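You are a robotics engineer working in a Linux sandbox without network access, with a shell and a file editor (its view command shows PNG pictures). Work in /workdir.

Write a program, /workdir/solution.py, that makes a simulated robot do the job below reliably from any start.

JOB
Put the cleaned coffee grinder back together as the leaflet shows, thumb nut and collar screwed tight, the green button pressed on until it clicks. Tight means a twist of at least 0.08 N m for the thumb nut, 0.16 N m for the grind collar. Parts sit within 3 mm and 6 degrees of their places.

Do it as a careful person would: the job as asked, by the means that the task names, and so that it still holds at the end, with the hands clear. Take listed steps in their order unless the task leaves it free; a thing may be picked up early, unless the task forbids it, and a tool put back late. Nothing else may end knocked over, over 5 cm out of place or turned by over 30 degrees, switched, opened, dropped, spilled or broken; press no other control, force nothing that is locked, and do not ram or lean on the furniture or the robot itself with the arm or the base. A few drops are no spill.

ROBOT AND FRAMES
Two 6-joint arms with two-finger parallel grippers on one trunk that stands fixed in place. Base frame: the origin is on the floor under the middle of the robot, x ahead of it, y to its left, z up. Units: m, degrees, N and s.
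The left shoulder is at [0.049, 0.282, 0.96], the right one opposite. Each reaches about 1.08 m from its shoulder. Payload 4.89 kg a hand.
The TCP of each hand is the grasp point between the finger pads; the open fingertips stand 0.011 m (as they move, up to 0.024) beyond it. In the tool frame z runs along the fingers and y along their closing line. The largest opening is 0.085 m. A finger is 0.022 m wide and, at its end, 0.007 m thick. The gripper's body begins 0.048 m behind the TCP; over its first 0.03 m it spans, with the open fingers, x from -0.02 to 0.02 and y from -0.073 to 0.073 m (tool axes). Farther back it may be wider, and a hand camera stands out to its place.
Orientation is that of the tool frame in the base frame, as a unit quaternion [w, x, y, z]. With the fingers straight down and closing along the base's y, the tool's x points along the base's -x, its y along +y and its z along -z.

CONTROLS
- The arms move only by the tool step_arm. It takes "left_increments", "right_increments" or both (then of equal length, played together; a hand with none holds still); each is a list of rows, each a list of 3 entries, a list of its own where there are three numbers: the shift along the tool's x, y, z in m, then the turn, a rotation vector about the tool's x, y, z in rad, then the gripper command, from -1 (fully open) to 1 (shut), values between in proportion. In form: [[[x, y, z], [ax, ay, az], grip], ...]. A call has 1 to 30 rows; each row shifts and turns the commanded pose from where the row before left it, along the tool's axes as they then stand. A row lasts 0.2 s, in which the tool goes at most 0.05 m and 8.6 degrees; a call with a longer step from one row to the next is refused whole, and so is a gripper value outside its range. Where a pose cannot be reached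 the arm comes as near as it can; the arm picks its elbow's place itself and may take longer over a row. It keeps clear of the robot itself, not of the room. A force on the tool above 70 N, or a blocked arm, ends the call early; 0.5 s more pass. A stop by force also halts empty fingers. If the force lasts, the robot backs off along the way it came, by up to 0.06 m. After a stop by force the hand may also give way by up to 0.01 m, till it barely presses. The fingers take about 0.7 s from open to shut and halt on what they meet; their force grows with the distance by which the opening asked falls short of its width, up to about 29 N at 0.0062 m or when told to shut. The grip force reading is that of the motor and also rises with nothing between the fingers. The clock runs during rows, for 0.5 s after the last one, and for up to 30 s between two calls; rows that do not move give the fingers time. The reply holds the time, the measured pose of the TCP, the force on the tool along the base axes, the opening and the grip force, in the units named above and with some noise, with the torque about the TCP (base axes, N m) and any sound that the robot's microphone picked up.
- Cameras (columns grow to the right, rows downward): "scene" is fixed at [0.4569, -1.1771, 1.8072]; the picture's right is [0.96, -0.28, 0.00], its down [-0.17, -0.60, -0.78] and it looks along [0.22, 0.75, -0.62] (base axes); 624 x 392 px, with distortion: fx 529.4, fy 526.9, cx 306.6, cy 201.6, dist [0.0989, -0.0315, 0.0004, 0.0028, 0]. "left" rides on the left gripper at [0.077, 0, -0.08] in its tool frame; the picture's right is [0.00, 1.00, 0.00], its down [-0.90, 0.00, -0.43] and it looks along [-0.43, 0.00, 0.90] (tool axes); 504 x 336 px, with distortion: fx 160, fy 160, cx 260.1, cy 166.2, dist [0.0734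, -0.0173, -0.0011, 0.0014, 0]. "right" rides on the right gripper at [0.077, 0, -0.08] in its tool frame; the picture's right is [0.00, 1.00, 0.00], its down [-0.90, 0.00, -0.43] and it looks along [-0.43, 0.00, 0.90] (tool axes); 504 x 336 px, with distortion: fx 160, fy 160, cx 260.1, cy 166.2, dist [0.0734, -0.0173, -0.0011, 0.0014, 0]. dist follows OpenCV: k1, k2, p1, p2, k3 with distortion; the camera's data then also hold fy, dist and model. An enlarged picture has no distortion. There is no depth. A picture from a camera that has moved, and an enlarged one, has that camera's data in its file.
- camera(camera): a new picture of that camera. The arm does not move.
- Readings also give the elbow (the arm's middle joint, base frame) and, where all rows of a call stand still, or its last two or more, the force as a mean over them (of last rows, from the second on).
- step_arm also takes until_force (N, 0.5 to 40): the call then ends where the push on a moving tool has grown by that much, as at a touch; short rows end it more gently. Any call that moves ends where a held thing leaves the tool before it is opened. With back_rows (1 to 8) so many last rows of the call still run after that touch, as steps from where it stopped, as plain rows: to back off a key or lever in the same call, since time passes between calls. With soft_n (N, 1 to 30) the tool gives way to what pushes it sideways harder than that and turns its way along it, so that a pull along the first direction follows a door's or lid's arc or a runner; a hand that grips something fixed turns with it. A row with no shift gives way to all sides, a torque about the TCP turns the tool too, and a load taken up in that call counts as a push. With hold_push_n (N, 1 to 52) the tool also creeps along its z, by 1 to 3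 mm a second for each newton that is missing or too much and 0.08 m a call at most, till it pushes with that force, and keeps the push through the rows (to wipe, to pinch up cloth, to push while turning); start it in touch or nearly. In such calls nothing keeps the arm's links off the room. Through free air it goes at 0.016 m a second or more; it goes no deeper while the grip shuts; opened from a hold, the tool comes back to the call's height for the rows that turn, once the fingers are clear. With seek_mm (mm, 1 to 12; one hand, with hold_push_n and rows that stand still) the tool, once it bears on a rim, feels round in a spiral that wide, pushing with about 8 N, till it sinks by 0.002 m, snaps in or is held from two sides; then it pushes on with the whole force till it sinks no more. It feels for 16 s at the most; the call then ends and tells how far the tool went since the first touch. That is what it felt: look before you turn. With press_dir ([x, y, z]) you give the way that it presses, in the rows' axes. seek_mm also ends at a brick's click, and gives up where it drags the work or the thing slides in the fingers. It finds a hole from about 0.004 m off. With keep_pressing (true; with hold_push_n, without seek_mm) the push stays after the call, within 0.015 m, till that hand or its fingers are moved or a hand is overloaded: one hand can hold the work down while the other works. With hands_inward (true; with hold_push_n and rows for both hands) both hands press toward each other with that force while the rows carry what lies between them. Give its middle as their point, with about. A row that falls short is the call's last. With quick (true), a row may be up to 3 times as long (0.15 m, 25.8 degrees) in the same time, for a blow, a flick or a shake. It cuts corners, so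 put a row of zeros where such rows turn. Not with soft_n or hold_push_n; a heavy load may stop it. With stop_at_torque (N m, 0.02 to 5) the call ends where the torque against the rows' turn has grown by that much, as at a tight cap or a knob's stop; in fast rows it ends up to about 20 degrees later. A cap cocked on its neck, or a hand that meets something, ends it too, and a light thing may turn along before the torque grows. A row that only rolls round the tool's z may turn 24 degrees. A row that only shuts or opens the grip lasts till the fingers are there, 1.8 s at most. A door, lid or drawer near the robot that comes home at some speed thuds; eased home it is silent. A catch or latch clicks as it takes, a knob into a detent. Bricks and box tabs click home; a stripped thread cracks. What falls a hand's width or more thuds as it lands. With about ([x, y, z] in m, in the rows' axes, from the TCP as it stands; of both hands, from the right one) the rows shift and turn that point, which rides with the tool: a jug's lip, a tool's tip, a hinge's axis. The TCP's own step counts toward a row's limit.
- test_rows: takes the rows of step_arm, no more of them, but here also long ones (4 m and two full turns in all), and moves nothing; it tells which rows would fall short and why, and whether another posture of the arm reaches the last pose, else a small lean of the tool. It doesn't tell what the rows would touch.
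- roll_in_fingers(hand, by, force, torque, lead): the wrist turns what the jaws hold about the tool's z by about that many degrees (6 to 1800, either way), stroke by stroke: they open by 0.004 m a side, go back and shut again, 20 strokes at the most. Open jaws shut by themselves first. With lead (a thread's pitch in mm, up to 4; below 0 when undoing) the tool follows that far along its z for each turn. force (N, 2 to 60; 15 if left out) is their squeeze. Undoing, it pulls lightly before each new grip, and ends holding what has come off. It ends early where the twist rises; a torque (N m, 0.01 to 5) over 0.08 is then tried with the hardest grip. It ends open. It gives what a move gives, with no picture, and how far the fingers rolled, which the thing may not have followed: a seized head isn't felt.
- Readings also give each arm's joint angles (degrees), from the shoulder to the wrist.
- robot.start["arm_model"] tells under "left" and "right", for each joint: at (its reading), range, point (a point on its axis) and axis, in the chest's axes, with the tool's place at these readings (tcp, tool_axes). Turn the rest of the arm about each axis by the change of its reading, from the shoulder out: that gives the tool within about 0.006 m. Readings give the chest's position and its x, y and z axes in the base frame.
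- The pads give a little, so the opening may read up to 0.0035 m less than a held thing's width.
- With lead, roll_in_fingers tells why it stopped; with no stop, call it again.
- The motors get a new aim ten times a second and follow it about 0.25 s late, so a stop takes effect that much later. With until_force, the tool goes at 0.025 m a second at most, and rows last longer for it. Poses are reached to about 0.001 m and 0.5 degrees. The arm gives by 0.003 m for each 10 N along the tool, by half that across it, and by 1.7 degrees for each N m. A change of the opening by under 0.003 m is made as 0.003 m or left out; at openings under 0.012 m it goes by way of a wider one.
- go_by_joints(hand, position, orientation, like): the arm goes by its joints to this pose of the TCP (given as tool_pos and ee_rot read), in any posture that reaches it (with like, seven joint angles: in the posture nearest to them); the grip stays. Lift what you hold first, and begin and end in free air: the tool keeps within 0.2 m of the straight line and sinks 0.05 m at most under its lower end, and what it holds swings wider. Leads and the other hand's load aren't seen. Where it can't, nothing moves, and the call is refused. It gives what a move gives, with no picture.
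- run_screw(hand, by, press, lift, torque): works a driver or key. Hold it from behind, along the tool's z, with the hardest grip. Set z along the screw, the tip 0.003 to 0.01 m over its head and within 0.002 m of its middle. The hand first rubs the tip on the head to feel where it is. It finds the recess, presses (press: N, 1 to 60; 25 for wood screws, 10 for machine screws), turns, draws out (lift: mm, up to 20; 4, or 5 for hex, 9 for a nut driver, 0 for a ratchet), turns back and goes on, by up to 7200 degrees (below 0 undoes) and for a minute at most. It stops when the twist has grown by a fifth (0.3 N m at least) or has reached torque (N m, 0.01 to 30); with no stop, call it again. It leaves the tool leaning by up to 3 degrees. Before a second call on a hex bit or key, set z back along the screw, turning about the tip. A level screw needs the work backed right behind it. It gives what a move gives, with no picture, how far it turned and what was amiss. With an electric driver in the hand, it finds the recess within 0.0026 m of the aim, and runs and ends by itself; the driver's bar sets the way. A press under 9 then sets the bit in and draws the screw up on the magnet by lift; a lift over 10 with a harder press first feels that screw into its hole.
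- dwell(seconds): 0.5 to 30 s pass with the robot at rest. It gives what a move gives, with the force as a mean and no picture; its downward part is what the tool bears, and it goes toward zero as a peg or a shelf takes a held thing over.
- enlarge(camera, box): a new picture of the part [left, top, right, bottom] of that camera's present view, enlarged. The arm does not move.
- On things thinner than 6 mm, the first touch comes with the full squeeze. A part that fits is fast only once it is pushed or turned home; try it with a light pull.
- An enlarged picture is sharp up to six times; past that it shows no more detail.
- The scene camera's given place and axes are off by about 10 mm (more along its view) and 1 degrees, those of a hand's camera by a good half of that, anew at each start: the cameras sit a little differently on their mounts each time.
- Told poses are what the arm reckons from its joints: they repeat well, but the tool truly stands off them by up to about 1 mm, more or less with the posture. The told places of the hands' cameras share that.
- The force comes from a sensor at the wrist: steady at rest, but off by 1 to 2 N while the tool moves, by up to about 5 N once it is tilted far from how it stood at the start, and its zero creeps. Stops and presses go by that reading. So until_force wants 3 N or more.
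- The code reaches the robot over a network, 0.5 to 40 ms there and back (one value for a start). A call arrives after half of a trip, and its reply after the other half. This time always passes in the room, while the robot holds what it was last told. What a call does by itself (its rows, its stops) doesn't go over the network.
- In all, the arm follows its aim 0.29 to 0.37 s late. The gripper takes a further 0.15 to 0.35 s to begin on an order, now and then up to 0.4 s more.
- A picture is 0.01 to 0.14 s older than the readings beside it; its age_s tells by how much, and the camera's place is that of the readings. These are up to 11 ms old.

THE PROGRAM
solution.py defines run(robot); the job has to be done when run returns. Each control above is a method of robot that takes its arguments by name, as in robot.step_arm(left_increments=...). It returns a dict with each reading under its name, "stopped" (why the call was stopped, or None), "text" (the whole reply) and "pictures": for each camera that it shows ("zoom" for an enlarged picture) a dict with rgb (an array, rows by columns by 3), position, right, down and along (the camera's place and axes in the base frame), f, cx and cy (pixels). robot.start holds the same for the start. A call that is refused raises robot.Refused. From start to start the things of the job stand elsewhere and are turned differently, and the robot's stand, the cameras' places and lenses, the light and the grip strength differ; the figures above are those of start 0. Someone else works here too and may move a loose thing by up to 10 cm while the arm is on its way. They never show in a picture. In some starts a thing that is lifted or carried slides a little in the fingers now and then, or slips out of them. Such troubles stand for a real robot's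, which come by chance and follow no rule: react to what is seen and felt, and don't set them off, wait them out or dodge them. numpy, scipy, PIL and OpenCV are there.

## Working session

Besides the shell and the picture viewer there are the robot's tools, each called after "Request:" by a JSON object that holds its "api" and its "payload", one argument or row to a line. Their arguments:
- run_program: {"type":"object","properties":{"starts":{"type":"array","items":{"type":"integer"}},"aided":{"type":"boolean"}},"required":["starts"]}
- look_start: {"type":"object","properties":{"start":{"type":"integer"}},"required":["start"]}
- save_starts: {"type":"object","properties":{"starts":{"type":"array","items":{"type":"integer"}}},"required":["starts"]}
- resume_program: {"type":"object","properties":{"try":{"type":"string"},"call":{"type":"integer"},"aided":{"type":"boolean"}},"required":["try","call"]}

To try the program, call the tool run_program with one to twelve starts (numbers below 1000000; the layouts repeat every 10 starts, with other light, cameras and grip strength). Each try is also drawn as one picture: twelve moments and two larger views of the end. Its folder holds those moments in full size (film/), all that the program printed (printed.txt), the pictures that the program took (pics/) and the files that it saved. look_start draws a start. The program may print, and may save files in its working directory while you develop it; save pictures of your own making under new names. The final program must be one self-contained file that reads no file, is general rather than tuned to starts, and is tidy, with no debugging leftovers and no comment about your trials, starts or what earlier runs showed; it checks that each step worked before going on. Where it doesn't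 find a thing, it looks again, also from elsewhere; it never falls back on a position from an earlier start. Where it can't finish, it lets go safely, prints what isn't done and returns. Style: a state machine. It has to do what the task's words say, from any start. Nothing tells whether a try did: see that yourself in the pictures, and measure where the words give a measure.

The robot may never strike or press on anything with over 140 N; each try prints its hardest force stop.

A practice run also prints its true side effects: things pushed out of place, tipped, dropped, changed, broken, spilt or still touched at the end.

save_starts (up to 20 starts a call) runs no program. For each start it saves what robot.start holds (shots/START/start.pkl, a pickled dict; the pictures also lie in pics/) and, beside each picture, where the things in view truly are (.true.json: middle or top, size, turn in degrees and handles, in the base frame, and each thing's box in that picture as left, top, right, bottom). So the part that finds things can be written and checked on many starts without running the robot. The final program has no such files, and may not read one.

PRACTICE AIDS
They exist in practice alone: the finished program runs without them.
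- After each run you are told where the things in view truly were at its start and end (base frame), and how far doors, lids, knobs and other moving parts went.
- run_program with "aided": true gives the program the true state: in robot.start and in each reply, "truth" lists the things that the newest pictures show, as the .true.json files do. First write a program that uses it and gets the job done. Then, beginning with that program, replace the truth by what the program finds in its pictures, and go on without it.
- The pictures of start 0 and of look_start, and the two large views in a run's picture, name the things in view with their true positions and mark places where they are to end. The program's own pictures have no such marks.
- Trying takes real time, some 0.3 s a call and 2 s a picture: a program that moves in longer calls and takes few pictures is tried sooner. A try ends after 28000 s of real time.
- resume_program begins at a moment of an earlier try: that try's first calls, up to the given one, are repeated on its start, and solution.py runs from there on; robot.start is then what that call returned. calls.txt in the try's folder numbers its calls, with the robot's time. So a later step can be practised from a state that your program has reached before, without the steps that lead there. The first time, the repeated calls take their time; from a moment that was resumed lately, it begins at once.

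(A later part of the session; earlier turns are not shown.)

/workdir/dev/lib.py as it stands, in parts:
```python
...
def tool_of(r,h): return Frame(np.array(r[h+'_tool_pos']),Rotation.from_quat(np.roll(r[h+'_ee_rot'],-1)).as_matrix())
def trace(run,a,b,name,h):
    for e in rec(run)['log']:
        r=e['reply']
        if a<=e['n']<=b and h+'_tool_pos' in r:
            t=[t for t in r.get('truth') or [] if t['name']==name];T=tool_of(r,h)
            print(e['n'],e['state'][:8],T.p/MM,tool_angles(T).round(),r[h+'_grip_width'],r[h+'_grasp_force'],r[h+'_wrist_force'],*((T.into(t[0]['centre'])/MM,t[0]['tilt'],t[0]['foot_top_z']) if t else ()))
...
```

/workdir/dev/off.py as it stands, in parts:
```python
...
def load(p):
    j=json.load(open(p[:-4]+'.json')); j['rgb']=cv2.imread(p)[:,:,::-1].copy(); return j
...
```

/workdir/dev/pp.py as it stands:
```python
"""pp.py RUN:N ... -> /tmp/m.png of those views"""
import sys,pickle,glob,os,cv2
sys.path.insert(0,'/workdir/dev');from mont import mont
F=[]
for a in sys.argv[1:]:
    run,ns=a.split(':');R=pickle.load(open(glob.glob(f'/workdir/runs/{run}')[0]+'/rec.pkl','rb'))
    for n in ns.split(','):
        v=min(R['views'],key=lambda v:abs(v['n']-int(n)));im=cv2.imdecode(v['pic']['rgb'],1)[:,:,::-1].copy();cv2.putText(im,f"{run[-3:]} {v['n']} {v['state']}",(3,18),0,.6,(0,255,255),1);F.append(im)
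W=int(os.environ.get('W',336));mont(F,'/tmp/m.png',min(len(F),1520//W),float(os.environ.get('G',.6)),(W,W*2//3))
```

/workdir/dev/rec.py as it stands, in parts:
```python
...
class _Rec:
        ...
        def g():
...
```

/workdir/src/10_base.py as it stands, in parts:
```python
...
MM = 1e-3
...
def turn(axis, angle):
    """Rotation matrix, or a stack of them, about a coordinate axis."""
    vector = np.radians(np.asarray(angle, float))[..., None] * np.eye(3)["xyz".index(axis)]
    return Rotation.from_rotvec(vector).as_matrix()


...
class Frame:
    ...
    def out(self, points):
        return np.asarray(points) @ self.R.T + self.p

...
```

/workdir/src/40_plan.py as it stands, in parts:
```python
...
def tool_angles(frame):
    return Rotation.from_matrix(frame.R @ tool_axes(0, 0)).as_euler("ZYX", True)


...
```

Request:
{"api": "run_program", "payload": {
  "starts": [90,91,92,93,94,95,96,97,98,99],
  "aided": true
}}

```text
start 90: the program ran to its end; ended at 799 s after 378 calls; force stops 0; side effects: none; picture: runs/042_start90/film.png
truly, at the start (base frame, m): grinder body middle [0.762, -0.008, 0.917], turned 81.0 degrees; paddle wheel middle [0.906, 0.119, 0.828], turned 94.0 degrees; cone burr middle [0.662, 0.183, 0.831], turned -159.0 degrees; ring burr middle [0.879, 0.443, 0.835], turned 49.0 degrees; gasket middle [0.847, 0.344, 0.827], turned -137.0 degrees; bean hopper middle [0.751, -0.294, 0.864], turned 88.0 degrees; finger guard middle [0.908, 0.214, 0.849], turned 73.0 degrees; hopper lid middle [0.81, -0.542, 0.836], turned -64.0 degrees; grounds cup middle [0.968, 0.05, 0.857], turned -6.0 degrees; thumb nut middle [0.837, -0.399, 0.829], turned 148.0 degrees; grind collar middle [0.7, 0.387, 0.847],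 turned -159.0 degrees; start button middle [0.758, 0.159, 0.829], turned 58.0 degrees
truly, at the end (base frame, m): grinder body middle [0.762, -0.008, 0.917], turned 81.0 degrees; paddle wheel middle [0.723, -0.002, 0.978], turned 95.0 degrees; cone burr middle [0.723, -0.002, 0.993], turned -164.0 degrees; ring burr middle [0.723, -0.001, 0.993], turned 80.0 degrees; gasket middle [0.723, -0.001, 1.006], turned -137.0 degrees; bean hopper middle [0.724, -0.002, 1.054], turned 86.0 degrees; finger guard middle [0.724, -0.003, 1.046], turned 74.0 degrees; hopper lid middle [0.724, -0.002, 1.104], turned -20.0 degrees; grounds cup middle [0.808, -0.015, 0.871], turned 53.0 degrees; grind collar middle [0.723, -0.002, 0.997], turned -161.0 degrees; start button middle [0.851, 0.031, 0.844], turned 57.0 degrees
truly, parts that move: top plan drawer slides from 0 (shut) to 306 (open) mm: 0 at the start, 0 to 0 on the way, 0 at the end; top workshop drawer slides from 0 (shut) to 306 (open) mm: 0 at the start, 0 to 0 on the way, 0 at the end; third plan drawer slides from 0 (shut) to 306 (open) mm: 0 at the start, 0 to 0 on the way, 0 at the end; third workshop drawer slides from 0 (shut) to 306 (open) mm: 0 at the start, 0 to 0 on the way, 0 at the end; top guest drawer slides from 0 (shut) to 306 (open) mm: 0 at the start, 0 to 0 on the way, 0 at the end; third guest drawer slides from 0 (shut) to 306 (open) mm: 0 at the start, 0 to 0 on the way, 0 at the end; top spare drawer slides from 0 (shut) to 306 (open) mm: 0 at the start, 0 to 0 on the way, 0 at the end
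last finish:hopper lid calls 378 time 798.8 cpu 45

start 91: the program ran to its end; ended at 991 s after 801 calls; force stops 0; side effects: none; picture: runs/042_start91/film.png
truly, at the start (base frame, m): grinder body middle [0.789, -0.059, 0.917], turned -92.0 degrees; paddle wheel middle [0.82, 0.122, 0.828], turned -105.0 degrees; cone burr middle [0.684, 0.214, 0.831], turned 55.0 degrees; ring burr middle [0.744, 0.42, 0.835], turned 85.0 degrees; gasket middle [0.901, 0.197, 0.827], turned -33.0 degrees; bean hopper middle [0.731, -0.256, 0.864], turned 176.0 degrees; finger guard middle [0.996, 0.195, 0.849], turned 63.0 degrees; hopper lid middle [0.705, -0.476, 0.836], turned 166.0 degrees; grounds cup middle [0.964, 0.103, 0.857], turned -73.0 degrees; thumb nut middle [0.765, -0.368, 0.829], turned 34.0 degrees; grind collar middle [0.77, 0.286, 0.847], turned -44.0 degrees; start button middle [0.863, 0.32, 0.829], turned -4.0 degrees
truly, at the end (base frame, m): grinder body middle [0.789, -0.059, 0.917], turned -92.0 degrees; ring burr middle [0.829, -0.061, 0.993], turned 86.0 degrees; gasket middle [0.832, -0.054, 1.011], turned -52.0 degrees; bean hopper middle [0.731, -0.256, 0.864], turned 176.0 degrees; finger guard middle [0.996, 0.195, 0.849], turned 63.0 degrees; hopper lid middle [0.705, -0.476, 0.836], turned 166.0 degrees; grounds cup middle [0.744, -0.057, 0.871], turned -75.0 degrees; thumb nut middle [0.829, -0.06, 1.009], turned 31.0 degrees; grind collar middle [0.77, 0.286, 0.847], turned -44.0 degrees; start button middle [0.706, -0.107, 0.844], turned -6.0 degrees
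truly, parts that move: top workshop drawer slides from 0 (shut) to 306 (open) mm: 0 at the start, 0 to 0 on the way, 0 at the end; top plan drawer slides from 0 (shut) to 306 (open) mm: 0 at the start, 0 to 0 on the way, 0 at the end; third workshop drawer slides from 0 (shut) to 306 (open) mm: 0 at the start, 0 to 0 on the way, 0 at the end; top guest drawer slides from 0 (shut) to 306 (open) mm: 0 at the start, 0 to 0 on the way, 0 at the end; third plan drawer slides from 0 (shut) to 306 (open) mm: 0 at the start, 0 to 0 on the way, 0 at the end; third guest drawer slides from 0 (shut) to 306 (open) mm: 0 at the start, 0 to 0 on the way, 0 at the end
last finish:gasket calls 801 time 991.2 cpu 165

start 92: the program ran to its end; ended at 432 s after 557 calls; force stops 0; side effects: none; picture: runs/042_start92/film.png
truly, at the start (base frame, m): grinder body middle [0.82, -0.048, 0.917], turned -95.0 degrees; paddle wheel middle [0.73, 0.1, 0.828], turned 35.0 degrees; cone burr middle [0.805, 0.068, 0.831], turned -111.0 degrees; ring burr middle [0.876, 0.087, 0.835], turned -9.0 degrees; gasket middle [0.994, 0.011, 0.827], turned -77.0 degrees; bean hopper middle [0.711, -0.205, 0.864], turned -74.0 degrees; finger guard middle [0.746, 0.324, 0.849], turned -161.0 degrees; hopper lid middle [0.642, -0.528, 0.836], turned 164.0 degrees; grounds cup middle [1.001, 0.223, 0.857], turned -166.0 degrees; thumb nut middle [0.753, -0.358, 0.829], turned 104.0 degrees; grind collar middle [0.825, 0.235, 0.847], turned 112.0 degrees; start button middle [0.901, 0.177, 0.829], turned 84.0 degrees; leaflet middle [0.888, -0.402, 0.955], turned -100.0 degrees
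truly, at the end (base frame, m): grinder body middle [0.82, -0.048, 0.917], turned -95.0 degrees; paddle wheel middle [0.869, -0.043, 0.992], turned -64.0 degrees; cone burr middle [0.805, 0.068, 0.831], turned -111.0 degrees; ring burr middle [0.876, 0.087, 0.835], turned -9.0 degrees; gasket middle [0.994, 0.011, 0.827], turned -77.0 degrees; bean hopper middle [0.711, -0.205, 0.864], turned -74.0 degrees; finger guard middle [0.746, 0.324, 0.849], turned -161.0 degrees; hopper lid middle [0.642, -0.528, 0.836], turned 164.0 degrees; grounds cup middle [0.774, -0.046, 0.871], turned -171.0 degrees; thumb nut middle [0.753, -0.358, 0.829], turned 104.0 degrees; grind collar middle [0.825, 0.235, 0.847], turned 112.0 degrees; start button middle [0.735, -0.093, 0.844], turned 87.0 degrees
truly, parts that move: top workshop drawer slides from 0 (shut) to 306 (open) mm: 0 at the start, 0 to 0 on the way, 0 at the end; top plan drawer slides from 0 (shut) to 306 (open) mm: 0 at the start, 0 to 0 on the way, 0 at the end; third workshop drawer slides from 0 (shut) to 306 (open) mm: 0 at the start, 0 to 0 on the way, 0 at the end; third plan drawer slides from 0 (shut) to 306 (open) mm: 0 at the start, 0 to 0 on the way, 0 at the end; top guest drawer slides from 0 (shut) to 306 (open) mm: 0 at the start, 0 to 0 on the way, 0 at the end; top service drawer slides from 0 (shut) to 264 (open) mm: 0 at the start, 0 to 0 on the way, 0 at the end
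last finish:paddle wheel calls 557 time 431.8 cpu 129

start 93: the program ran to its end; ended at 796 s after 365 calls; force stops 0; side effects: none; picture: runs/042_start93/film.png
truly, at the start (base frame, m): grinder body middle [0.736, -0.103, 0.917], turned -98.0 degrees; paddle wheel middle [0.943, -0.124, 0.828], turned -55.0 degrees; cone burr middle [0.801, 0.029, 0.831], turned -63.0 degrees; ring burr middle [0.92, 0.197, 0.835], turned 102.0 degrees; gasket middle [0.771, 0.264, 0.827], turned -87.0 degrees; bean hopper middle [0.674, -0.278, 0.864], turned -85.0 degrees; finger guard middle [0.936, 0.083, 0.849], turned 27.0 degrees; hopper lid middle [0.62, -0.617, 0.836], turned 76.0 degrees; grounds cup middle [0.905, 0.333, 0.857], turned -126.0 degrees; thumb nut middle [0.626, -0.383, 0.829], turned 29.0 degrees; grind collar middle [0.652, 0.098, 0.847], turned -73.0 degrees; start button middle [0.728, 0.167, 0.829], turned 28.0 degrees
truly, at the end (base frame, m): grinder body middle [0.736, -0.103, 0.917], turned -98.0 degrees; paddle wheel middle [0.775, -0.108, 0.978], turned -58.0 degrees; cone burr middle [0.775, -0.108, 0.993], turned -65.0 degrees; ring burr middle [0.775, -0.109, 0.993], turned 81.0 degrees; gasket middle [0.775, -0.109, 1.006], turned -79.0 degrees; bean hopper middle [0.776, -0.108, 1.054], turned -85.0 degrees; finger guard middle [0.776, -0.109, 1.046], turned 27.0 degrees; hopper lid middle [0.776, -0.108, 1.104], turned 120.0 degrees; grounds cup middle [0.691, -0.097, 0.871], turned -140.0 degrees; grind collar middle [0.775, -0.108, 0.997], turned -71.0 degrees; start button middle [0.648, -0.143, 0.844], turned 30.0 degrees
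truly, parts that move: top workshop drawer slides from 0 (shut) to 306 (open) mm: 0 at the start, 0 to 0 on the way, 0 at the end; top plan drawer slides from 0 (shut) to 306 (open) mm: 0 at the start, 0 to 0 on the way, 0 at the end; third workshop drawer slides from 0 (shut) to 306 (open) mm: 0 at the start, 0 to 0 on the way, 0 at the end; third plan drawer slides from 0 (shut) to 306 (open) mm: 0 at the start, 0 to 0 on the way, 0 at the end; top guest drawer slides from 0 (shut) to 306 (open) mm: 0 at the start, 0 to 0 on the way, 0 at the end; third guest drawer slides from 0 (shut) to 306 (open) mm: 0 at the start, 0 to 0 on the way, 0 at the end
last finish:hopper lid calls 365 time 796.0 cpu 45

start 94: the program ran to its end; ended at 779 s after 386 calls; force stops 0; side effects: none; picture: runs/042_start94/film.png
truly, at the start (base frame, m): grinder body middle [0.793, 0.203, 0.917], turned -82.0 degrees; paddle wheel middle [0.98, 0.251, 0.828], turned 77.0 degrees; cone burr middle [0.732, 0.579, 0.831], turned -163.0 degrees; ring burr middle [0.598, 0.583, 0.835], turned -4.0 degrees; gasket middle [0.637, 0.33, 0.827], turned -74.0 degrees; bean hopper middle [0.736, 0.014, 0.864], turned -65.0 degrees; finger guard middle [0.733, 0.345, 0.849], turned 144.0 degrees; hopper lid middle [0.77, -0.127, 0.836], turned -72.0 degrees; grounds cup middle [0.683, 0.436, 0.857], turned -57.0 degrees; thumb nut middle [0.861, -0.207, 0.829], turned -106.0 degrees; grind collar middle [0.848, 0.365, 0.847], turned 49.0 degrees; start button middle [0.776, 0.495, 0.829], turned 120.0 degrees
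truly, at the end (base frame, m): grinder body middle [0.793, 0.203, 0.917], turned -82.0 degrees; paddle wheel middle [0.832, 0.208, 0.978], turned 76.0 degrees; cone burr middle [0.833, 0.208, 0.993], turned -163.0 degrees; ring burr middle [0.833, 0.208, 0.993], turned -82.0 degrees; gasket middle [0.833, 0.208, 1.006], turned -72.0 degrees; bean hopper middle [0.833, 0.208, 1.054], turned -64.0 degrees; finger guard middle [0.834, 0.208, 1.046], turned 144.0 degrees; hopper lid middle [0.834, 0.208, 1.104], turned -65.0 degrees; grounds cup middle [0.748, 0.196, 0.871], turned -71.0 degrees; thumb nut middle [0.833, 0.208, 1.009], turned -106.0 degrees; grind collar middle [0.833, 0.208, 0.997], turned 52.0 degrees; start button middle [0.72, 0.14, 0.844], turned 120.0 degrees
truly, parts that move: top workshop drawer slides from 0 (shut) to 306 (open) mm: 0 at the start, 0 to 0 on the way, 0 at the end; top plan drawer slides from 0 (shut) to 306 (open) mm: 0 at the start, 0 to 0 on the way, 0 at the end; third workshop drawer slides from 0 (shut) to 306 (open) mm: 0 at the start, 0 to 0 on the way, 0 at the end; third plan drawer slides from 0 (shut) to 306 (open) mm: 0 at the start, 0 to 0 on the way, 0 at the end; top guest drawer slides from 0 (shut) to 306 (open) mm: 0 at the start, 0 to 0 on the way, 0 at the end; third guest drawer slides from 0 (shut) to 306 (open) mm: 0 at the start, 0 to 0 on the way, 0 at the end; top spare drawer slides from 0 (shut) to 306 (open) mm: 0 at the start, 0 to 0 on the way, 0 at the end
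last finish:hopper lid calls 386 time 778.9 cpu 47

start 95: the program ran to its end; ended at 808 s after 385 calls; force stops 0; side effects: none; picture: runs/042_start95/film.png
truly, at the start (base frame, m): grinder body middle [0.795, -0.242, 0.917], turned 82.0 degrees; paddle wheel middle [0.843, 0.035, 0.828], turned 123.0 degrees; cone burr middle [0.806, 0.219, 0.831], turned 40.0 degrees; ring burr middle [0.823, -0.085, 0.835], turned 165.0 degrees; gasket middle [1.014, -0.001, 0.827], turned -164.0 degrees; bean hopper middle [0.677, -0.461, 0.864], turned 69.0 degrees; finger guard middle [0.727, 0.148, 0.849], turned 75.0 degrees; hopper lid middle [0.627, -0.635, 0.836], turned 177.0 degrees; grounds cup middle [0.907, -0.099, 0.857], turned 96.0 degrees; thumb nut middle [0.662, -0.198, 0.829], turned -79.0 degrees; grind collar middle [0.984, 0.194, 0.847], turned -129.0 degrees; start button middle [0.846, -0.033, 0.829], turned -164.0 degrees
truly, at the end (base frame, m): grinder body middle [0.795, -0.243, 0.917], turned 82.0 degrees; paddle wheel middle [0.755, -0.237, 0.978], turned 120.0 degrees; cone burr middle [0.755, -0.237, 0.993], turned 40.0 degrees; ring burr middle [0.756, -0.237, 0.993], turned 83.0 degrees; gasket middle [0.756, -0.236, 1.006], turned 176.0 degrees; bean hopper middle [0.756, -0.237, 1.054], turned 72.0 degrees; finger guard middle [0.756, -0.237, 1.046], turned 69.0 degrees; hopper lid middle [0.755, -0.236, 1.104], turned 172.0 degrees; grounds cup middle [0.841, -0.25, 0.871], turned -120.0 degrees; thumb nut middle [0.755, -0.237, 1.009], turned -77.0 degrees; grind collar middle [0.755, -0.237, 0.997], turned -128.0 degrees; start button middle [0.882, -0.202, 0.844], turned -106.0 degrees
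truly, parts that move: top plan drawer slides from 0 (shut) to 306 (open) mm: 0 at the start, 0 to 0 on the way, 0 at the end; top workshop drawer slides from 0 (shut) to 306 (open) mm: 0 at the start, 0 to 0 on the way, 0 at the end; third plan drawer slides from 0 (shut) to 306 (open) mm: 0 at the start, 0 to 0 on the way, 0 at the end; third workshop drawer slides from 0 (shut) to 306 (open) mm: 0 at the start, 0 to 0 on the way, 0 at the end; top guest drawer slides from 0 (shut) to 306 (open) mm: 0 at the start, 0 to 0 on the way, 0 at the end; third guest drawer slides from 0 (shut) to 306 (open) mm: 0 at the start, 0 to 0 on the way, 0 at the end; top spare drawer slides from 0 (shut) to 306 (open) mm: 0 at the start, 0 to 0 on the way, 0 at the end
last finish:hopper lid calls 385 time 808.0 cpu 48

start 96: the program ran to its end; ended at 805 s after 391 calls; force stops 0; side effects: none; picture: runs/042_start96/film.png
truly, at the start (base frame, m): grinder body middle [0.797, 0.066, 0.917], turned -66.0 degrees; paddle wheel middle [0.969, 0.019, 0.828], turned 29.0 degrees; cone burr middle [0.967, 0.297, 0.831], turned 85.0 degrees; ring burr middle [0.741, 0.369, 0.835], turned 162.0 degrees; gasket middle [0.827, 0.416, 0.827], turned 29.0 degrees; bean hopper middle [0.735, -0.186, 0.864], turned -103.0 degrees; finger guard middle [0.916, 0.439, 0.849], turned -167.0 degrees; hopper lid middle [0.772, -0.511, 0.836], turned -72.0 degrees; grounds cup middle [0.849, 0.29, 0.857], turned 43.0 degrees; thumb nut middle [0.67, -0.088, 0.829], turned -66.0 degrees; grind collar middle [0.968, 0.15, 0.847], turned 94.0 degrees; start button middle [0.647, 0.012, 0.829], turned -134.0 degrees; top workshop drawer middle [0.694, 0.456, 0.693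], slid to 0.0 (shut 0.0, open 0.306)
truly, at the end (base frame, m): grinder body middle [0.779, 0.076, 0.917], turned -64.0 degrees; paddle wheel middle [0.815, 0.094, 0.978], turned 25.0 degrees; cone burr middle [0.815, 0.094, 0.993], turned 85.0 degrees; ring burr middle [0.816, 0.093, 0.993], turned 114.0 degrees; gasket middle [0.815, 0.094, 1.006], turned 24.0 degrees; bean hopper middle [0.815, 0.093, 1.054], turned -101.0 degrees; finger guard middle [0.816, 0.092, 1.046], turned -156.0 degrees; hopper lid middle [0.816, 0.093, 1.104], turned -71.0 degrees; grounds cup middle [0.738, 0.056, 0.871], turned 47.0 degrees; thumb nut middle [0.815, 0.094, 1.009], turned -62.0 degrees; grind collar middle [0.815, 0.094, 0.997], turned 101.0 degrees; start button middle [0.729, -0.006, 0.844], turned -130.0 degrees
truly, parts that move: top workshop drawer slides from 0 (shut) to 306 (open) mm: 0 at the start, 0 to 0 on the way, 0 at the end; top plan drawer slides from 0 (shut) to 306 (open) mm: 0 at the start, 0 to 0 on the way, 0 at the end; third plan drawer slides from 0 (shut) to 306 (open) mm: 0 at the start, 0 to 0 on the way, 0 at the end; top guest drawer slides from 0 (shut) to 306 (open) mm: 0 at the start, 0 to 0 on the way, 0 at the end; third workshop drawer slides from 0 (shut) to 306 (open) mm: 0 at the start, 0 to 0 on the way, 0 at the end; top spare drawer slides from 0 (shut) to 306 (open) mm: 0 at the start, 0 to 0 on the way, 0 at the end; third guest drawer slides from 0 (shut) to 306 (open) mm: 0 at the start, 0 to 0 on the way, 0 at the end
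last finish:hopper lid calls 391 time 804.6 cpu 61

start 97: the program ran to its end; ended at 883 s after 425 calls; force stops 0; side effects: none; picture: runs/042_start97/film.png
truly, at the start (base frame, m): grinder body middle [0.818, -0.096, 0.917], turned -81.0 degrees; paddle wheel middle [0.744, 0.237, 0.828], turned -22.0 degrees; cone burr middle [0.714, 0.014, 0.831], turned 72.0 degrees; ring burr middle [0.78, 0.114, 0.835], turned -18.0 degrees; gasket middle [1.005, 0.001, 0.827], turned 114.0 degrees; bean hopper middle [0.758, -0.268, 0.864], turned -18.0 degrees; finger guard middle [0.902, 0.345, 0.849], turned -34.0 degrees; hopper lid middle [0.836, -0.596, 0.836], turned -16.0 degrees; grounds cup middle [0.959, 0.13, 0.857], turned 103.0 degrees; thumb nut middle [0.819, -0.395, 0.829], turned -174.0 degrees; grind collar middle [0.749, 0.347, 0.847], turned -131.0 degrees; start button middle [0.719, 0.167, 0.829], turned 24.0 degrees
truly, at the end (base frame, m): grinder body middle [0.818, -0.096, 0.917], turned -81.0 degrees; paddle wheel middle [0.857, -0.09, 0.978], turned -34.0 degrees; cone burr middle [0.857, -0.089, 0.993], turned 65.0 degrees; ring burr middle [0.858, -0.089, 0.993], turned -80.0 degrees; gasket middle [0.858, -0.089, 1.006], turned 101.0 degrees; bean hopper middle [0.857, -0.089, 1.054], turned -16.0 degrees; finger guard middle [0.858, -0.089, 1.046], turned -32.0 degrees; hopper lid middle [0.857, -0.089, 1.104], turned -13.0 degrees; grounds cup middle [0.773, -0.104, 0.871], turned 158.0 degrees; grind collar middle [0.857, -0.089, 0.997], turned -124.0 degrees; start button middle [0.747, -0.161, 0.844], turned 26.0 degrees
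truly, parts that move: top workshop drawer slides from 0 (shut) to 306 (open) mm: 0 at the start, 0 to 0 on the way, 0 at the end; top plan drawer slides from 0 (shut) to 306 (open) mm: 0 at the start, 0 to 0 on the way, 0 at the end; third workshop drawer slides from 0 (shut) to 306 (open) mm: 0 at the start, 0 to 0 on the way, 0 at the end; third plan drawer slides from 0 (shut) to 306 (open) mm: 0 at the start, 0 to 0 on the way, 0 at the end; top guest drawer slides from 0 (shut) to 306 (open) mm: 0 at the start, 0 to 0 on the way, 0 at the end; third guest drawer slides from 0 (shut) to 306 (open) mm: 0 at the start, 0 to 0 on the way, 0 at the end; top spare drawer slides from 0 (shut) to 306 (open) mm: 0 at the start, 0 to 0 on the way, 0 at the end
last finish:hopper lid calls 425 time 882.7 cpu 49

start 98: the program ran to its end; ended at 806 s after 409 calls; force stops 0; side effects: none; picture: runs/042_start98/film.png
truly, at the start (base frame, m): grinder body middle [0.809, 0.144, 0.917], turned 96.0 degrees; paddle wheel middle [0.74, 0.367, 0.828], turned 87.0 degrees; cone burr middle [0.718, 0.494, 0.831], turned -156.0 degrees; ring burr middle [0.859, 0.337, 0.835], turned 136.0 degrees; gasket middle [0.809, 0.595, 0.827], turned 151.0 degrees; bean hopper middle [0.765, -0.041, 0.864], turned -73.0 degrees; finger guard middle [0.756, 0.274, 0.849], turned -124.0 degrees; hopper lid middle [0.752, -0.259, 0.836], turned 72.0 degrees; grounds cup middle [1.018, 0.26, 0.857], turned 5.0 degrees; thumb nut middle [0.775, -0.144, 0.829], turned -30.0 degrees; grind collar middle [0.803, 0.48, 0.847], turned -19.0 degrees; start button middle [0.952, 0.391, 0.829], turned -126.0 degrees
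truly, at the end (base frame, m): grinder body middle [0.808, 0.142, 0.917], turned 95.0 degrees; paddle wheel middle [0.768, 0.139, 0.978], turned 82.0 degrees; cone burr middle [0.769, 0.139, 0.993], turned -161.0 degrees; ring burr middle [0.769, 0.138, 0.993], turned 95.0 degrees; gasket middle [0.769, 0.138, 1.006], turned 150.0 degrees; bean hopper middle [0.769, 0.138, 1.054], turned -75.0 degrees; finger guard middle [0.768, 0.138, 1.046], turned -126.0 degrees; hopper lid middle [0.769, 0.138, 1.104], turned 68.0 degrees; grounds cup middle [0.854, 0.146, 0.871], turned -70.0 degrees; grind collar middle [0.768, 0.139, 0.997], turned -20.0 degrees; start button middle [0.884, 0.201, 0.844], turned -22.0 degrees
truly, parts that move: top plan drawer slides from 0 (shut) to 306 (open) mm: 0 at the start, 0 to 0 on the way, 0 at the end; top workshop drawer slides from 0 (shut) to 306 (open) mm: 0 at the start, 0 to 0 on the way, 0 at the end; third workshop drawer slides from 0 (shut) to 306 (open) mm: 0 at the start, 0 to 0 on the way, 0 at the end; third plan drawer slides from 0 (shut) to 306 (open) mm: 0 at the start, 0 to 0 on the way, 0 at the end; top guest drawer slides from 0 (shut) to 306 (open) mm: 0 at the start, 0 to 0 on the way, 0 at the end; third guest drawer slides from 0 (shut) to 306 (open) mm: 0 at the start, 0 to 0 on the way, 0 at the end
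last finish:hopper lid calls 409 time 806.1 cpu 62

start 99: the program ran to its end; ended at 905 s after 431 calls; force stops 0; side effects: none; picture: runs/042_start99/film.png
truly, at the start (base frame, m): grinder body middle [0.864, 0.03, 0.917], turned 59.0 degrees; paddle wheel middle [0.645, 0.296, 0.828], turned -55.0 degrees; cone burr middle [0.717, 0.486, 0.831], turned -46.0 degrees; ring burr middle [0.726, 0.236, 0.835], turned 75.0 degrees; gasket middle [0.851, 0.297, 0.827], turned 149.0 degrees; bean hopper middle [0.703, -0.193, 0.864], turned 165.0 degrees; finger guard middle [0.802, 0.373, 0.849], turned 90.0 degrees; hopper lid middle [0.698, -0.476, 0.836], turned -121.0 degrees; grounds cup middle [0.867, 0.196, 0.857], turned 35.0 degrees; thumb nut middle [0.683, -0.318, 0.829], turned -105.0 degrees; grind collar middle [0.956, 0.346, 0.847], turned 174.0 degrees; start button middle [0.661, 0.105, 0.829], turned 74.0 degrees
truly, at the end (base frame, m): grinder body middle [0.815, 0.059, 0.917], turned 36.0 degrees; paddle wheel middle [0.791, 0.092, 0.978], turned -54.0 degrees; cone burr middle [0.792, 0.092, 0.993], turned -46.0 degrees; ring burr middle [0.791, 0.092, 0.993], turned 37.0 degrees; gasket middle [0.791, 0.092, 1.006], turned 150.0 degrees; bean hopper middle [0.791, 0.092, 1.054], turned 164.0 degrees; finger guard middle [0.791, 0.091, 1.046], turned 89.0 degrees; hopper lid middle [0.791, 0.092, 1.104], turned -77.0 degrees; grounds cup middle [0.841, 0.022, 0.871], turned 33.0 degrees; grind collar middle [0.791, 0.092, 0.997], turned 175.0 degrees; start button middle [0.904, 0.024, 0.844], turned 73.0 degrees
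truly, parts that move: top plan drawer slides from 0 (shut) to 306 (open) mm: 0 at the start, 0 to 0 on the way, 0 at the end; third plan drawer slides from 0 (shut) to 306 (open) mm: 0 at the start, 0 to 0 on the way, 0 at the end; top workshop drawer slides from 0 (shut) to 306 (open) mm: 0 at the start, 0 to 0 on the way, 0 at the end; top guest drawer slides from 0 (shut) to 306 (open) mm: 0 at the start, 0 to 0 on the way, 0 at the end; third workshop drawer slides from 0 (shut) to 306 (open) mm: 0 at the start, 0 to 0 on the way, 0 at the end; third guest drawer slides from 0 (shut) to 306 (open) mm: 0 at the start, 0 to 0 on the way, 0 at the end; top spare drawer slides from 0 (shut) to 306 (open) mm: 0 at the start, 0 to 0 on the way, 0 at the end
last finish:hopper lid calls 431 time 904.7 cpu 68
```

```bash
cd /workdir && awk '/==== gasket/,0' runs/042_start91/log.txt | grep -v '^ seen [^g]\|^ lies' | cut -c1-170 | head -42; echo; awk '/==== paddle/,0' runs/042_start92/log.txt | grep -v '^ seen [^p]\|^ lies' | cut -c1-170 | head -24
```

```text
[238] next_part [238] plan ==== gasket left [135.  20.   0.] 36 -20 0.47 None
[238] approach  seen gasket [-0.57 -0.38] 0.92
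[242] grasp    [244] stop: row 9 (left hand): touch
 counter [ 0.43 -0.52 -4.76] [-0.2 -0.2  1. ]
 width 0.0359 2.8 [-0.49 -0.34 -0.55] [ 0.33 -0.72  0.94]
[247] carry [248] align  grinder [-0.41  0.71  0.51] 0.02 0.76
 in hand [ 0.35  0.25 -0.31] 0.0 0.91
[253] seat  down [ 0.35 -0.74  7.73] [0.1 0.1 0.1]
[254] release [256] check  sits [ 1.42 -1.92  3.45] 9.7 0.98 False
 grinder [ 1.12 -0.23 -0.45] -0.3 0.44
 sits [ 2.55 -2.31  3.1 ] 9.5 0.8 False
    truth xy [ 2.09 -3.32] z [177. 198.] tilt 10 yaw 55 body [0.789, -0.059] -92.0
[263] nudge    [267] stop: row 10 (left hand): touch
 nudge 2.560650434695333 [-0.6 -0.1  0.7]
[269] check  sits [ 1.61 -1.74  3.59] 9.2 0.98 False
 grinder [ 0.14 -0.32 -0.3 ] -0.03 0.4
 sits [ 1.7  -2.2   3.44] 9.2 0.87 False
    truth xy [ 1.09 -3.36] z [177. 198.] tilt 9 yaw 55 body [0.789, -0.059] -92.0
[276] nudge    [280] stop: row 10 (left hand): touch
 nudge 2.160650434695377 [-0.4  0.   0.8]
[282] check  sits [ 1.56 -1.93  3.54] 9.0 0.97 False
 grinder [-0.47  0.2  -0.39] -0.21 0.4
 sits [ 1.13 -1.96  3.12] 8.9 0.8 False
    truth xy [ 1.09 -3.36] z [177. 198.] tilt 9 yaw 55 body [0.789, -0.059] -92.0
[289] nudge    [293] stop: row 10 (left hand): touch
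 nudge 1.960650434695399 [-0.3 -0.5  0.2]
[295] check  sits [ 0.88 -1.18  3.47] 8.6 0.98 False
 grinder [ 0.23 -0.05 -0.26] 0.19 0.43
 sits [ 1.02 -1.37  3.35] 8.7 0.7 False
    truth xy [ 1.06 -2.36] z [177. 197.] tilt 8 yaw 55 body [0.789, -0.059] -92.0
[302] next_part [302] plan ==== gasket right [-136.7     8.43    8.62] 36 -10 3.08 None
[302] approach  seen gasket [0.22 0.81] 0.98
[306] grasp  width 0.0489 32.8 [ 0.11 -1.36  0.62] [-0.04 -0.29  0.32]
   [309] stop: row 6 (right hand): the held thing left the tool
[311] next_part [311] plan ==== gasket right [-16.76 -16.59  -5.76] 36 10 3.27 None
[311] approach  seen gasket [3.52 2.78] 0.34
[314] check  sits [ 0.19  0.14 -0.45] 0.0 0.32 False
 grinder [-0.19  0.06 -0.84] 0.59 0.57
 sits [-0.22 -0.1  -0.86] 0.0 0.36 False
gasket: it is not on its seat
[320] recover [320] survey grinder scores [np.float64(0.37), np.float64(0.32), np.float64(0.31), np.float64(0.26)] 0.4 [8. 0. 0.]
grinder [827.98 -60.26 821.87] 177.91615041880112

[74] next_part [74] plan ==== paddle wheel right [157.5  20.    0. ] 41 -20 0.47 None
[74] approach  seen paddle wheel [-1.39  1.76] 0.93
[79] grasp    [81] stop: row 6 (right hand): touch
 counter [ 0.04 -0.05 -4.28] [-0.6  0.3  1.2]
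 width 0.042 42.0 [-0.23  0.63  0.51] [-0.06 -0.45 -1.58]
[84] carry [85] align  grinder [-0.92  0.72 -0.4 ] -0.59 0.98
 in hand [0.06 0.4  0.54] 0.0 0.9
[90] seat    [91] stop: row 3 (right hand): the held thing left the tool
 down [-0.49 -0.66 46.79] [-0.2  0.3  0.9]
[91] release [93] check  sits [-5.52 -0.8  31.27] 17.8 0.36 False
 grinder [ 1.25 -0.23 -0.27] 0.06 0.65
 sits [-0.48  0.64  1.  ] 0.0 0.25 False
paddle wheel: it is not on its seat
[99] recover [99] survey grinder scores [np.float64(0.44), np.float64(0.41), np.float64(0.38), np.float64(0.34)] 0.52 [ 0. -3.  0.]
grinder [859.78 -52.77 822.91] 175.21714650952157
[106] search  seen finger guard [0.36 0.56] 0.96
missing []
[139] next_part [139] inspect  lies paddle wheel 180/0:0.14 0/0:0.10
 truly [ 174.39   85.09 -163.09] 97
[143] search  lies paddle wheel 180/0:0.23 0/0:0.14
missing ['paddle wheel']
[172] search  seen paddle wheel [2.2  0.19] 0.36
missing ['paddle wheel']
[199] search  lies paddle wheel 180/0:0.45 0/0:0.44
```

```bash
cd /workdir && W=380 python3 dev/pp.py 042_start91:253,257,263,302,314,320 042_start92:89,94,99 && dev/py <<'E'
trace('042_start91',252,270,'gasket','left');trace('042_start91',305,312,'gasket','right');trace('042_start92',84,94,'paddle wheel','right')
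E
```

```text
252 align:ga [ 812.7  -44.9 1079.2] [133.  20.  -0.] 0.0359 2.7 [-0.3, -0.3, -0.5] [-4.68 -0.92 19.79] 0 [1.053, 1.064]
253 align:ga [ 826.9  -58.7 1054.3] [133.  20.  -0.] 0.0359 3.4 [-0.9, 0.0, 0.1] [-4.7  -0.64 19.89] 0 [1.028, 1.04]
254 seat:gas [ 826.4  -58.  1035. ] [133.  20.  -0.] 0.0424 17.8 [0.1, 0.1, 0.1] [-5.82 -1.15 19.17] 2 [1.008, 1.021]
255 release: [ 826.4  -57.9 1035. ] [132.  20.  -0.] 0.0589 0.0 [-0.3, -0.3, 0.5] [-9.15 -1.02 24.34] 10 [0.999, 1.02]
256 release: [ 826.4  -57.9 1054. ] [132.  20.  -0.] 0.0589 0.0 [-0.1, -0.1, -0.9] [-15.65  -0.99  42.19] 10 [0.999, 1.02]
258 check:ga [ 652.1   53.8 1221. ] [-38.   5.   0.] 0.0589 0.0 [-0.3, 0.3, -0.4] [-223.8    20.44  193.15] 10 [0.999, 1.02]
259 check:ga [ 647.9   58.1 1228.4] [-90.   0.  -0.] 0.0589 0.2 [-0.3, -0.3, -0.5] [-116.73  179.06  218.57] 10 [0.999, 1.02]
260 check:ga [ 647.9   58.  1228.4] [-90.   0.  -0.] 0.0853 0.0 [-0.4, -0.3, -0.1] [-117.25  179.06  218.24] 10 [0.999, 1.02]
264 nudge:ga [ 647.9   58.  1228.4] [-90.   0.  -0.] 0.0359 0.1 [-0.3, -0.1, -0.4] [-117.25  179.06  218.24] 10 [0.999, 1.02]
265 nudge:ga [ 632.    63.4 1194.3] [132.  20.  -0.] 0.0359 0.0 [-0.3, -0.6, -0.4] [142.89 -63.61 249.79] 10 [0.999, 1.02]
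266 nudge:ga [ 826.4  -58.5 1053.8] [132.  20.  -0.] 0.0359 0.1 [-0.4, -0.1, -0.3] [-16.08  -1.34  41.82] 10 [0.999, 1.02]
267 nudge:ga [ 825.5  -58.6 1040.3] [132.  20.  -0.] 0.0359 0.1 [-0.6, -0.1, 0.7] [-11.57  -1.36  29.1 ] 11 [0.998, 1.02]
268 nudge:ga [ 827.8  -57.7 1053.5] [132.  20.  -0.] 0.0359 0.1 [-0.3, -0.6, -0.7] [-15.67  -0.51  41.65] 9 [0.999, 1.02]
269 nudge:ga [ 827.8  -57.7 1053.4] [132.  20.  -0.] 0.0591 0.1 [-0.6, -0.2, -0.9] [-15.64  -0.51  41.56] 9 [0.999, 1.02]
305 approach [ 825.3  -55.3 1064.3] [-137.    8.    9.] 0.0656 0.1 [0.1, -1.1, 0.2] [-7.97 -4.58 54.66] 8 [0.999, 1.019]
307 grasp:ga [ 826.1  -55.3 1029.1] [-137.    8.    8.] 0.0656 0.1 [0.3, -1.6, 0.7] [-3.38  0.39 20.08] 8 [0.999, 1.019]
308 grasp:ga [ 826.1  -55.3 1029.3] [-137.    8.    8.] 0.0489 32.8 [0.2, -1.3, 1.0] [-3.41  0.36 20.28] 8 [0.999, 1.019]
309 grasp:ga [ 825.5  -54.9 1052.6] [-137.    9.    8.] 0.0335 0.0 [0.7, -1.4, -0.1] [-7.1   0.03 41.45] 1 [1.005, 1.017]
310 grasp:ga [ 825.5  -54.9 1052.4] [-137.    9.    8.] 0.0667 0.2 [0.7, -1.0, -0.2] [-0.84 -2.38 41.84] 23 [0.993, 1.029]
311 grasp:ga [ 826.3  -55.5 1064.5] [-137.    9.    8.] 0.0667 0.1 [0.1, -1.5, -0.4] [-2.81 -5.11 53.51] 23 [0.993, 1.029]
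312 approach [ 826.3  -55.4 1064.5] [-137.    9.    8.] 0.0667 0.1 [0.0, -1.4, -0.5] [-2.88 -5.03 53.51] 23 [0.993, 1.029]
84 grasp:pa [727.9 101.3 883.6] [158.  20.   0.] 0.042 41.6 [0.0, 0.7, 0.2] [-4.07  0.35 18.31] 0 [0.859, 0.871]
85 carry:pa [ 817.   -53.  1047.1] [160.  20.  -0.] 0.042 41.9 [-0.6, 0.3, 0.2] [-4.1   0.29 17.77] 0 [1.022, 1.035]
89 align:pa [ 837.2  -51.9 1046.7] [160.  20.  -0.] 0.042 41.3 [-0.4, 0.9, 0.3] [-4.45  0.46 18.28] 0 [1.022, 1.034]
90 align:pa [ 856.2  -51.  1047.9] [160.  20.   1.] 0.042 41.4 [-0.2, 0.6, 0.4] [-4.59  0.15 18.45] 0 [1.023, 1.035]
91 seat:pad [ 857.6  -50.4 1042.2] [160.  20.  -0.] 0.0304 0.1 [-0.2, 0.3, 0.9] [ -9.43 -10.85  49.98] 97 [0.965, 1.02]
92 release: [ 857.6  -50.3 1042.2] [160.  20.  -0.] 0.0499 0.0 [-0.5, 0.1, 0.6] [ -9.4  -10.76  49.99] 97 [0.965, 1.02]
93 release: [ 857.6  -50.2 1047.7] [160.  20.  -0.] 0.0499 0.1 [-0.7, 0.6, 0.3] [-11.24 -10.66  55.18] 97 [0.965, 1.02]
2:Leaflet order: button(pin on base) , cup (slide between rails under spout), paddle, cone, nut(screw), ring burr (tabs in slots), gasket, collar(screw), hopper, guard, lid
3-UR5e arms, bases (0.06,+-0.42,0.96); reach is tight -> leaning grasps (about closing axis) + planner. Counter z=0.822. Body front = (sin yaw,-cos yaw); layouts 0,5,8,9 face away.
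4-dev/mont.py OUT COLS files... (env W,G) makes montages. keep/003 = close-ups of all parts (start 1).
```

View /tmp/m.png

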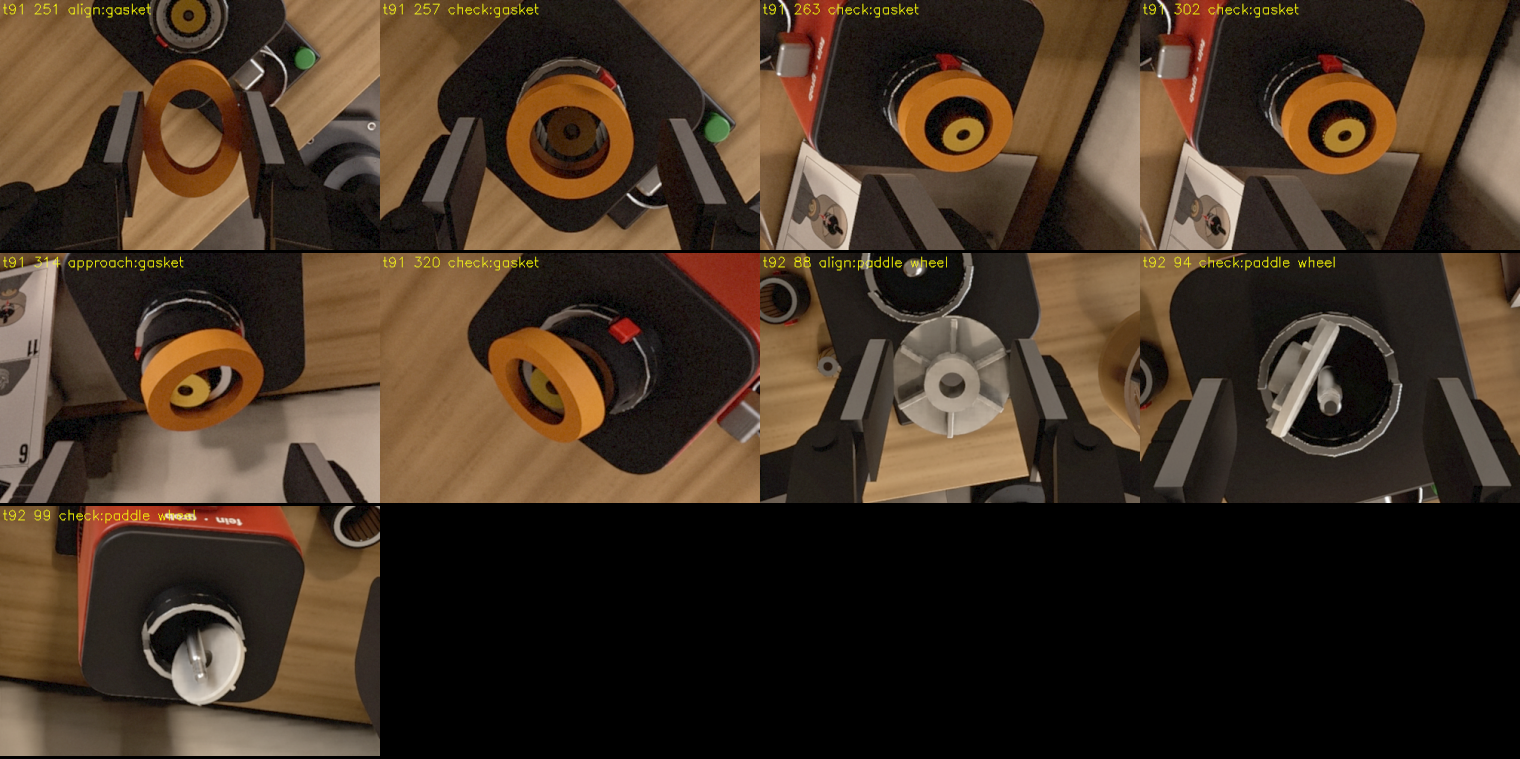

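```bash
cd /workdir && dev/py <<'E'
for d in sorted(glob.glob('runs/03[4-9]_*')+glob.glob('runs/04*')):
    R=pickle.load(open(d+'/rec.pkl','rb'));L=R['log']
    for i,e in enumerate(L):
        if e['state']=='seat:gasket' and e['call']=='step_arm':
            h='left' if 'left_increments' in e['args'] else 'right';out=[]
            for k in (i-1,i,i+1,i+2):
                r=L[k]['reply'];T={t['name']:t for t in r.get('truth') or []};g=T.get('gasket');rb=T.get('ring burr')
                if g and rb and h+'_tool_pos' in r:
                    tl=tool_of(r,h);ya=turn('z',tool_angles(tl)[0])
                    out.append(f"{r[h+'_grip_width']*1000:.1f}/{r[h+'_grasp_force']:.0f} t{g['tilt']} {((np.array(g['centre'])-rb['centre'])@ya/MM).round(0)}")
            print(d[5:],f'{tool_angles(tl)[1]:.0f}',' | '.join(out[:3]))
E
```

```text
(no output)
```

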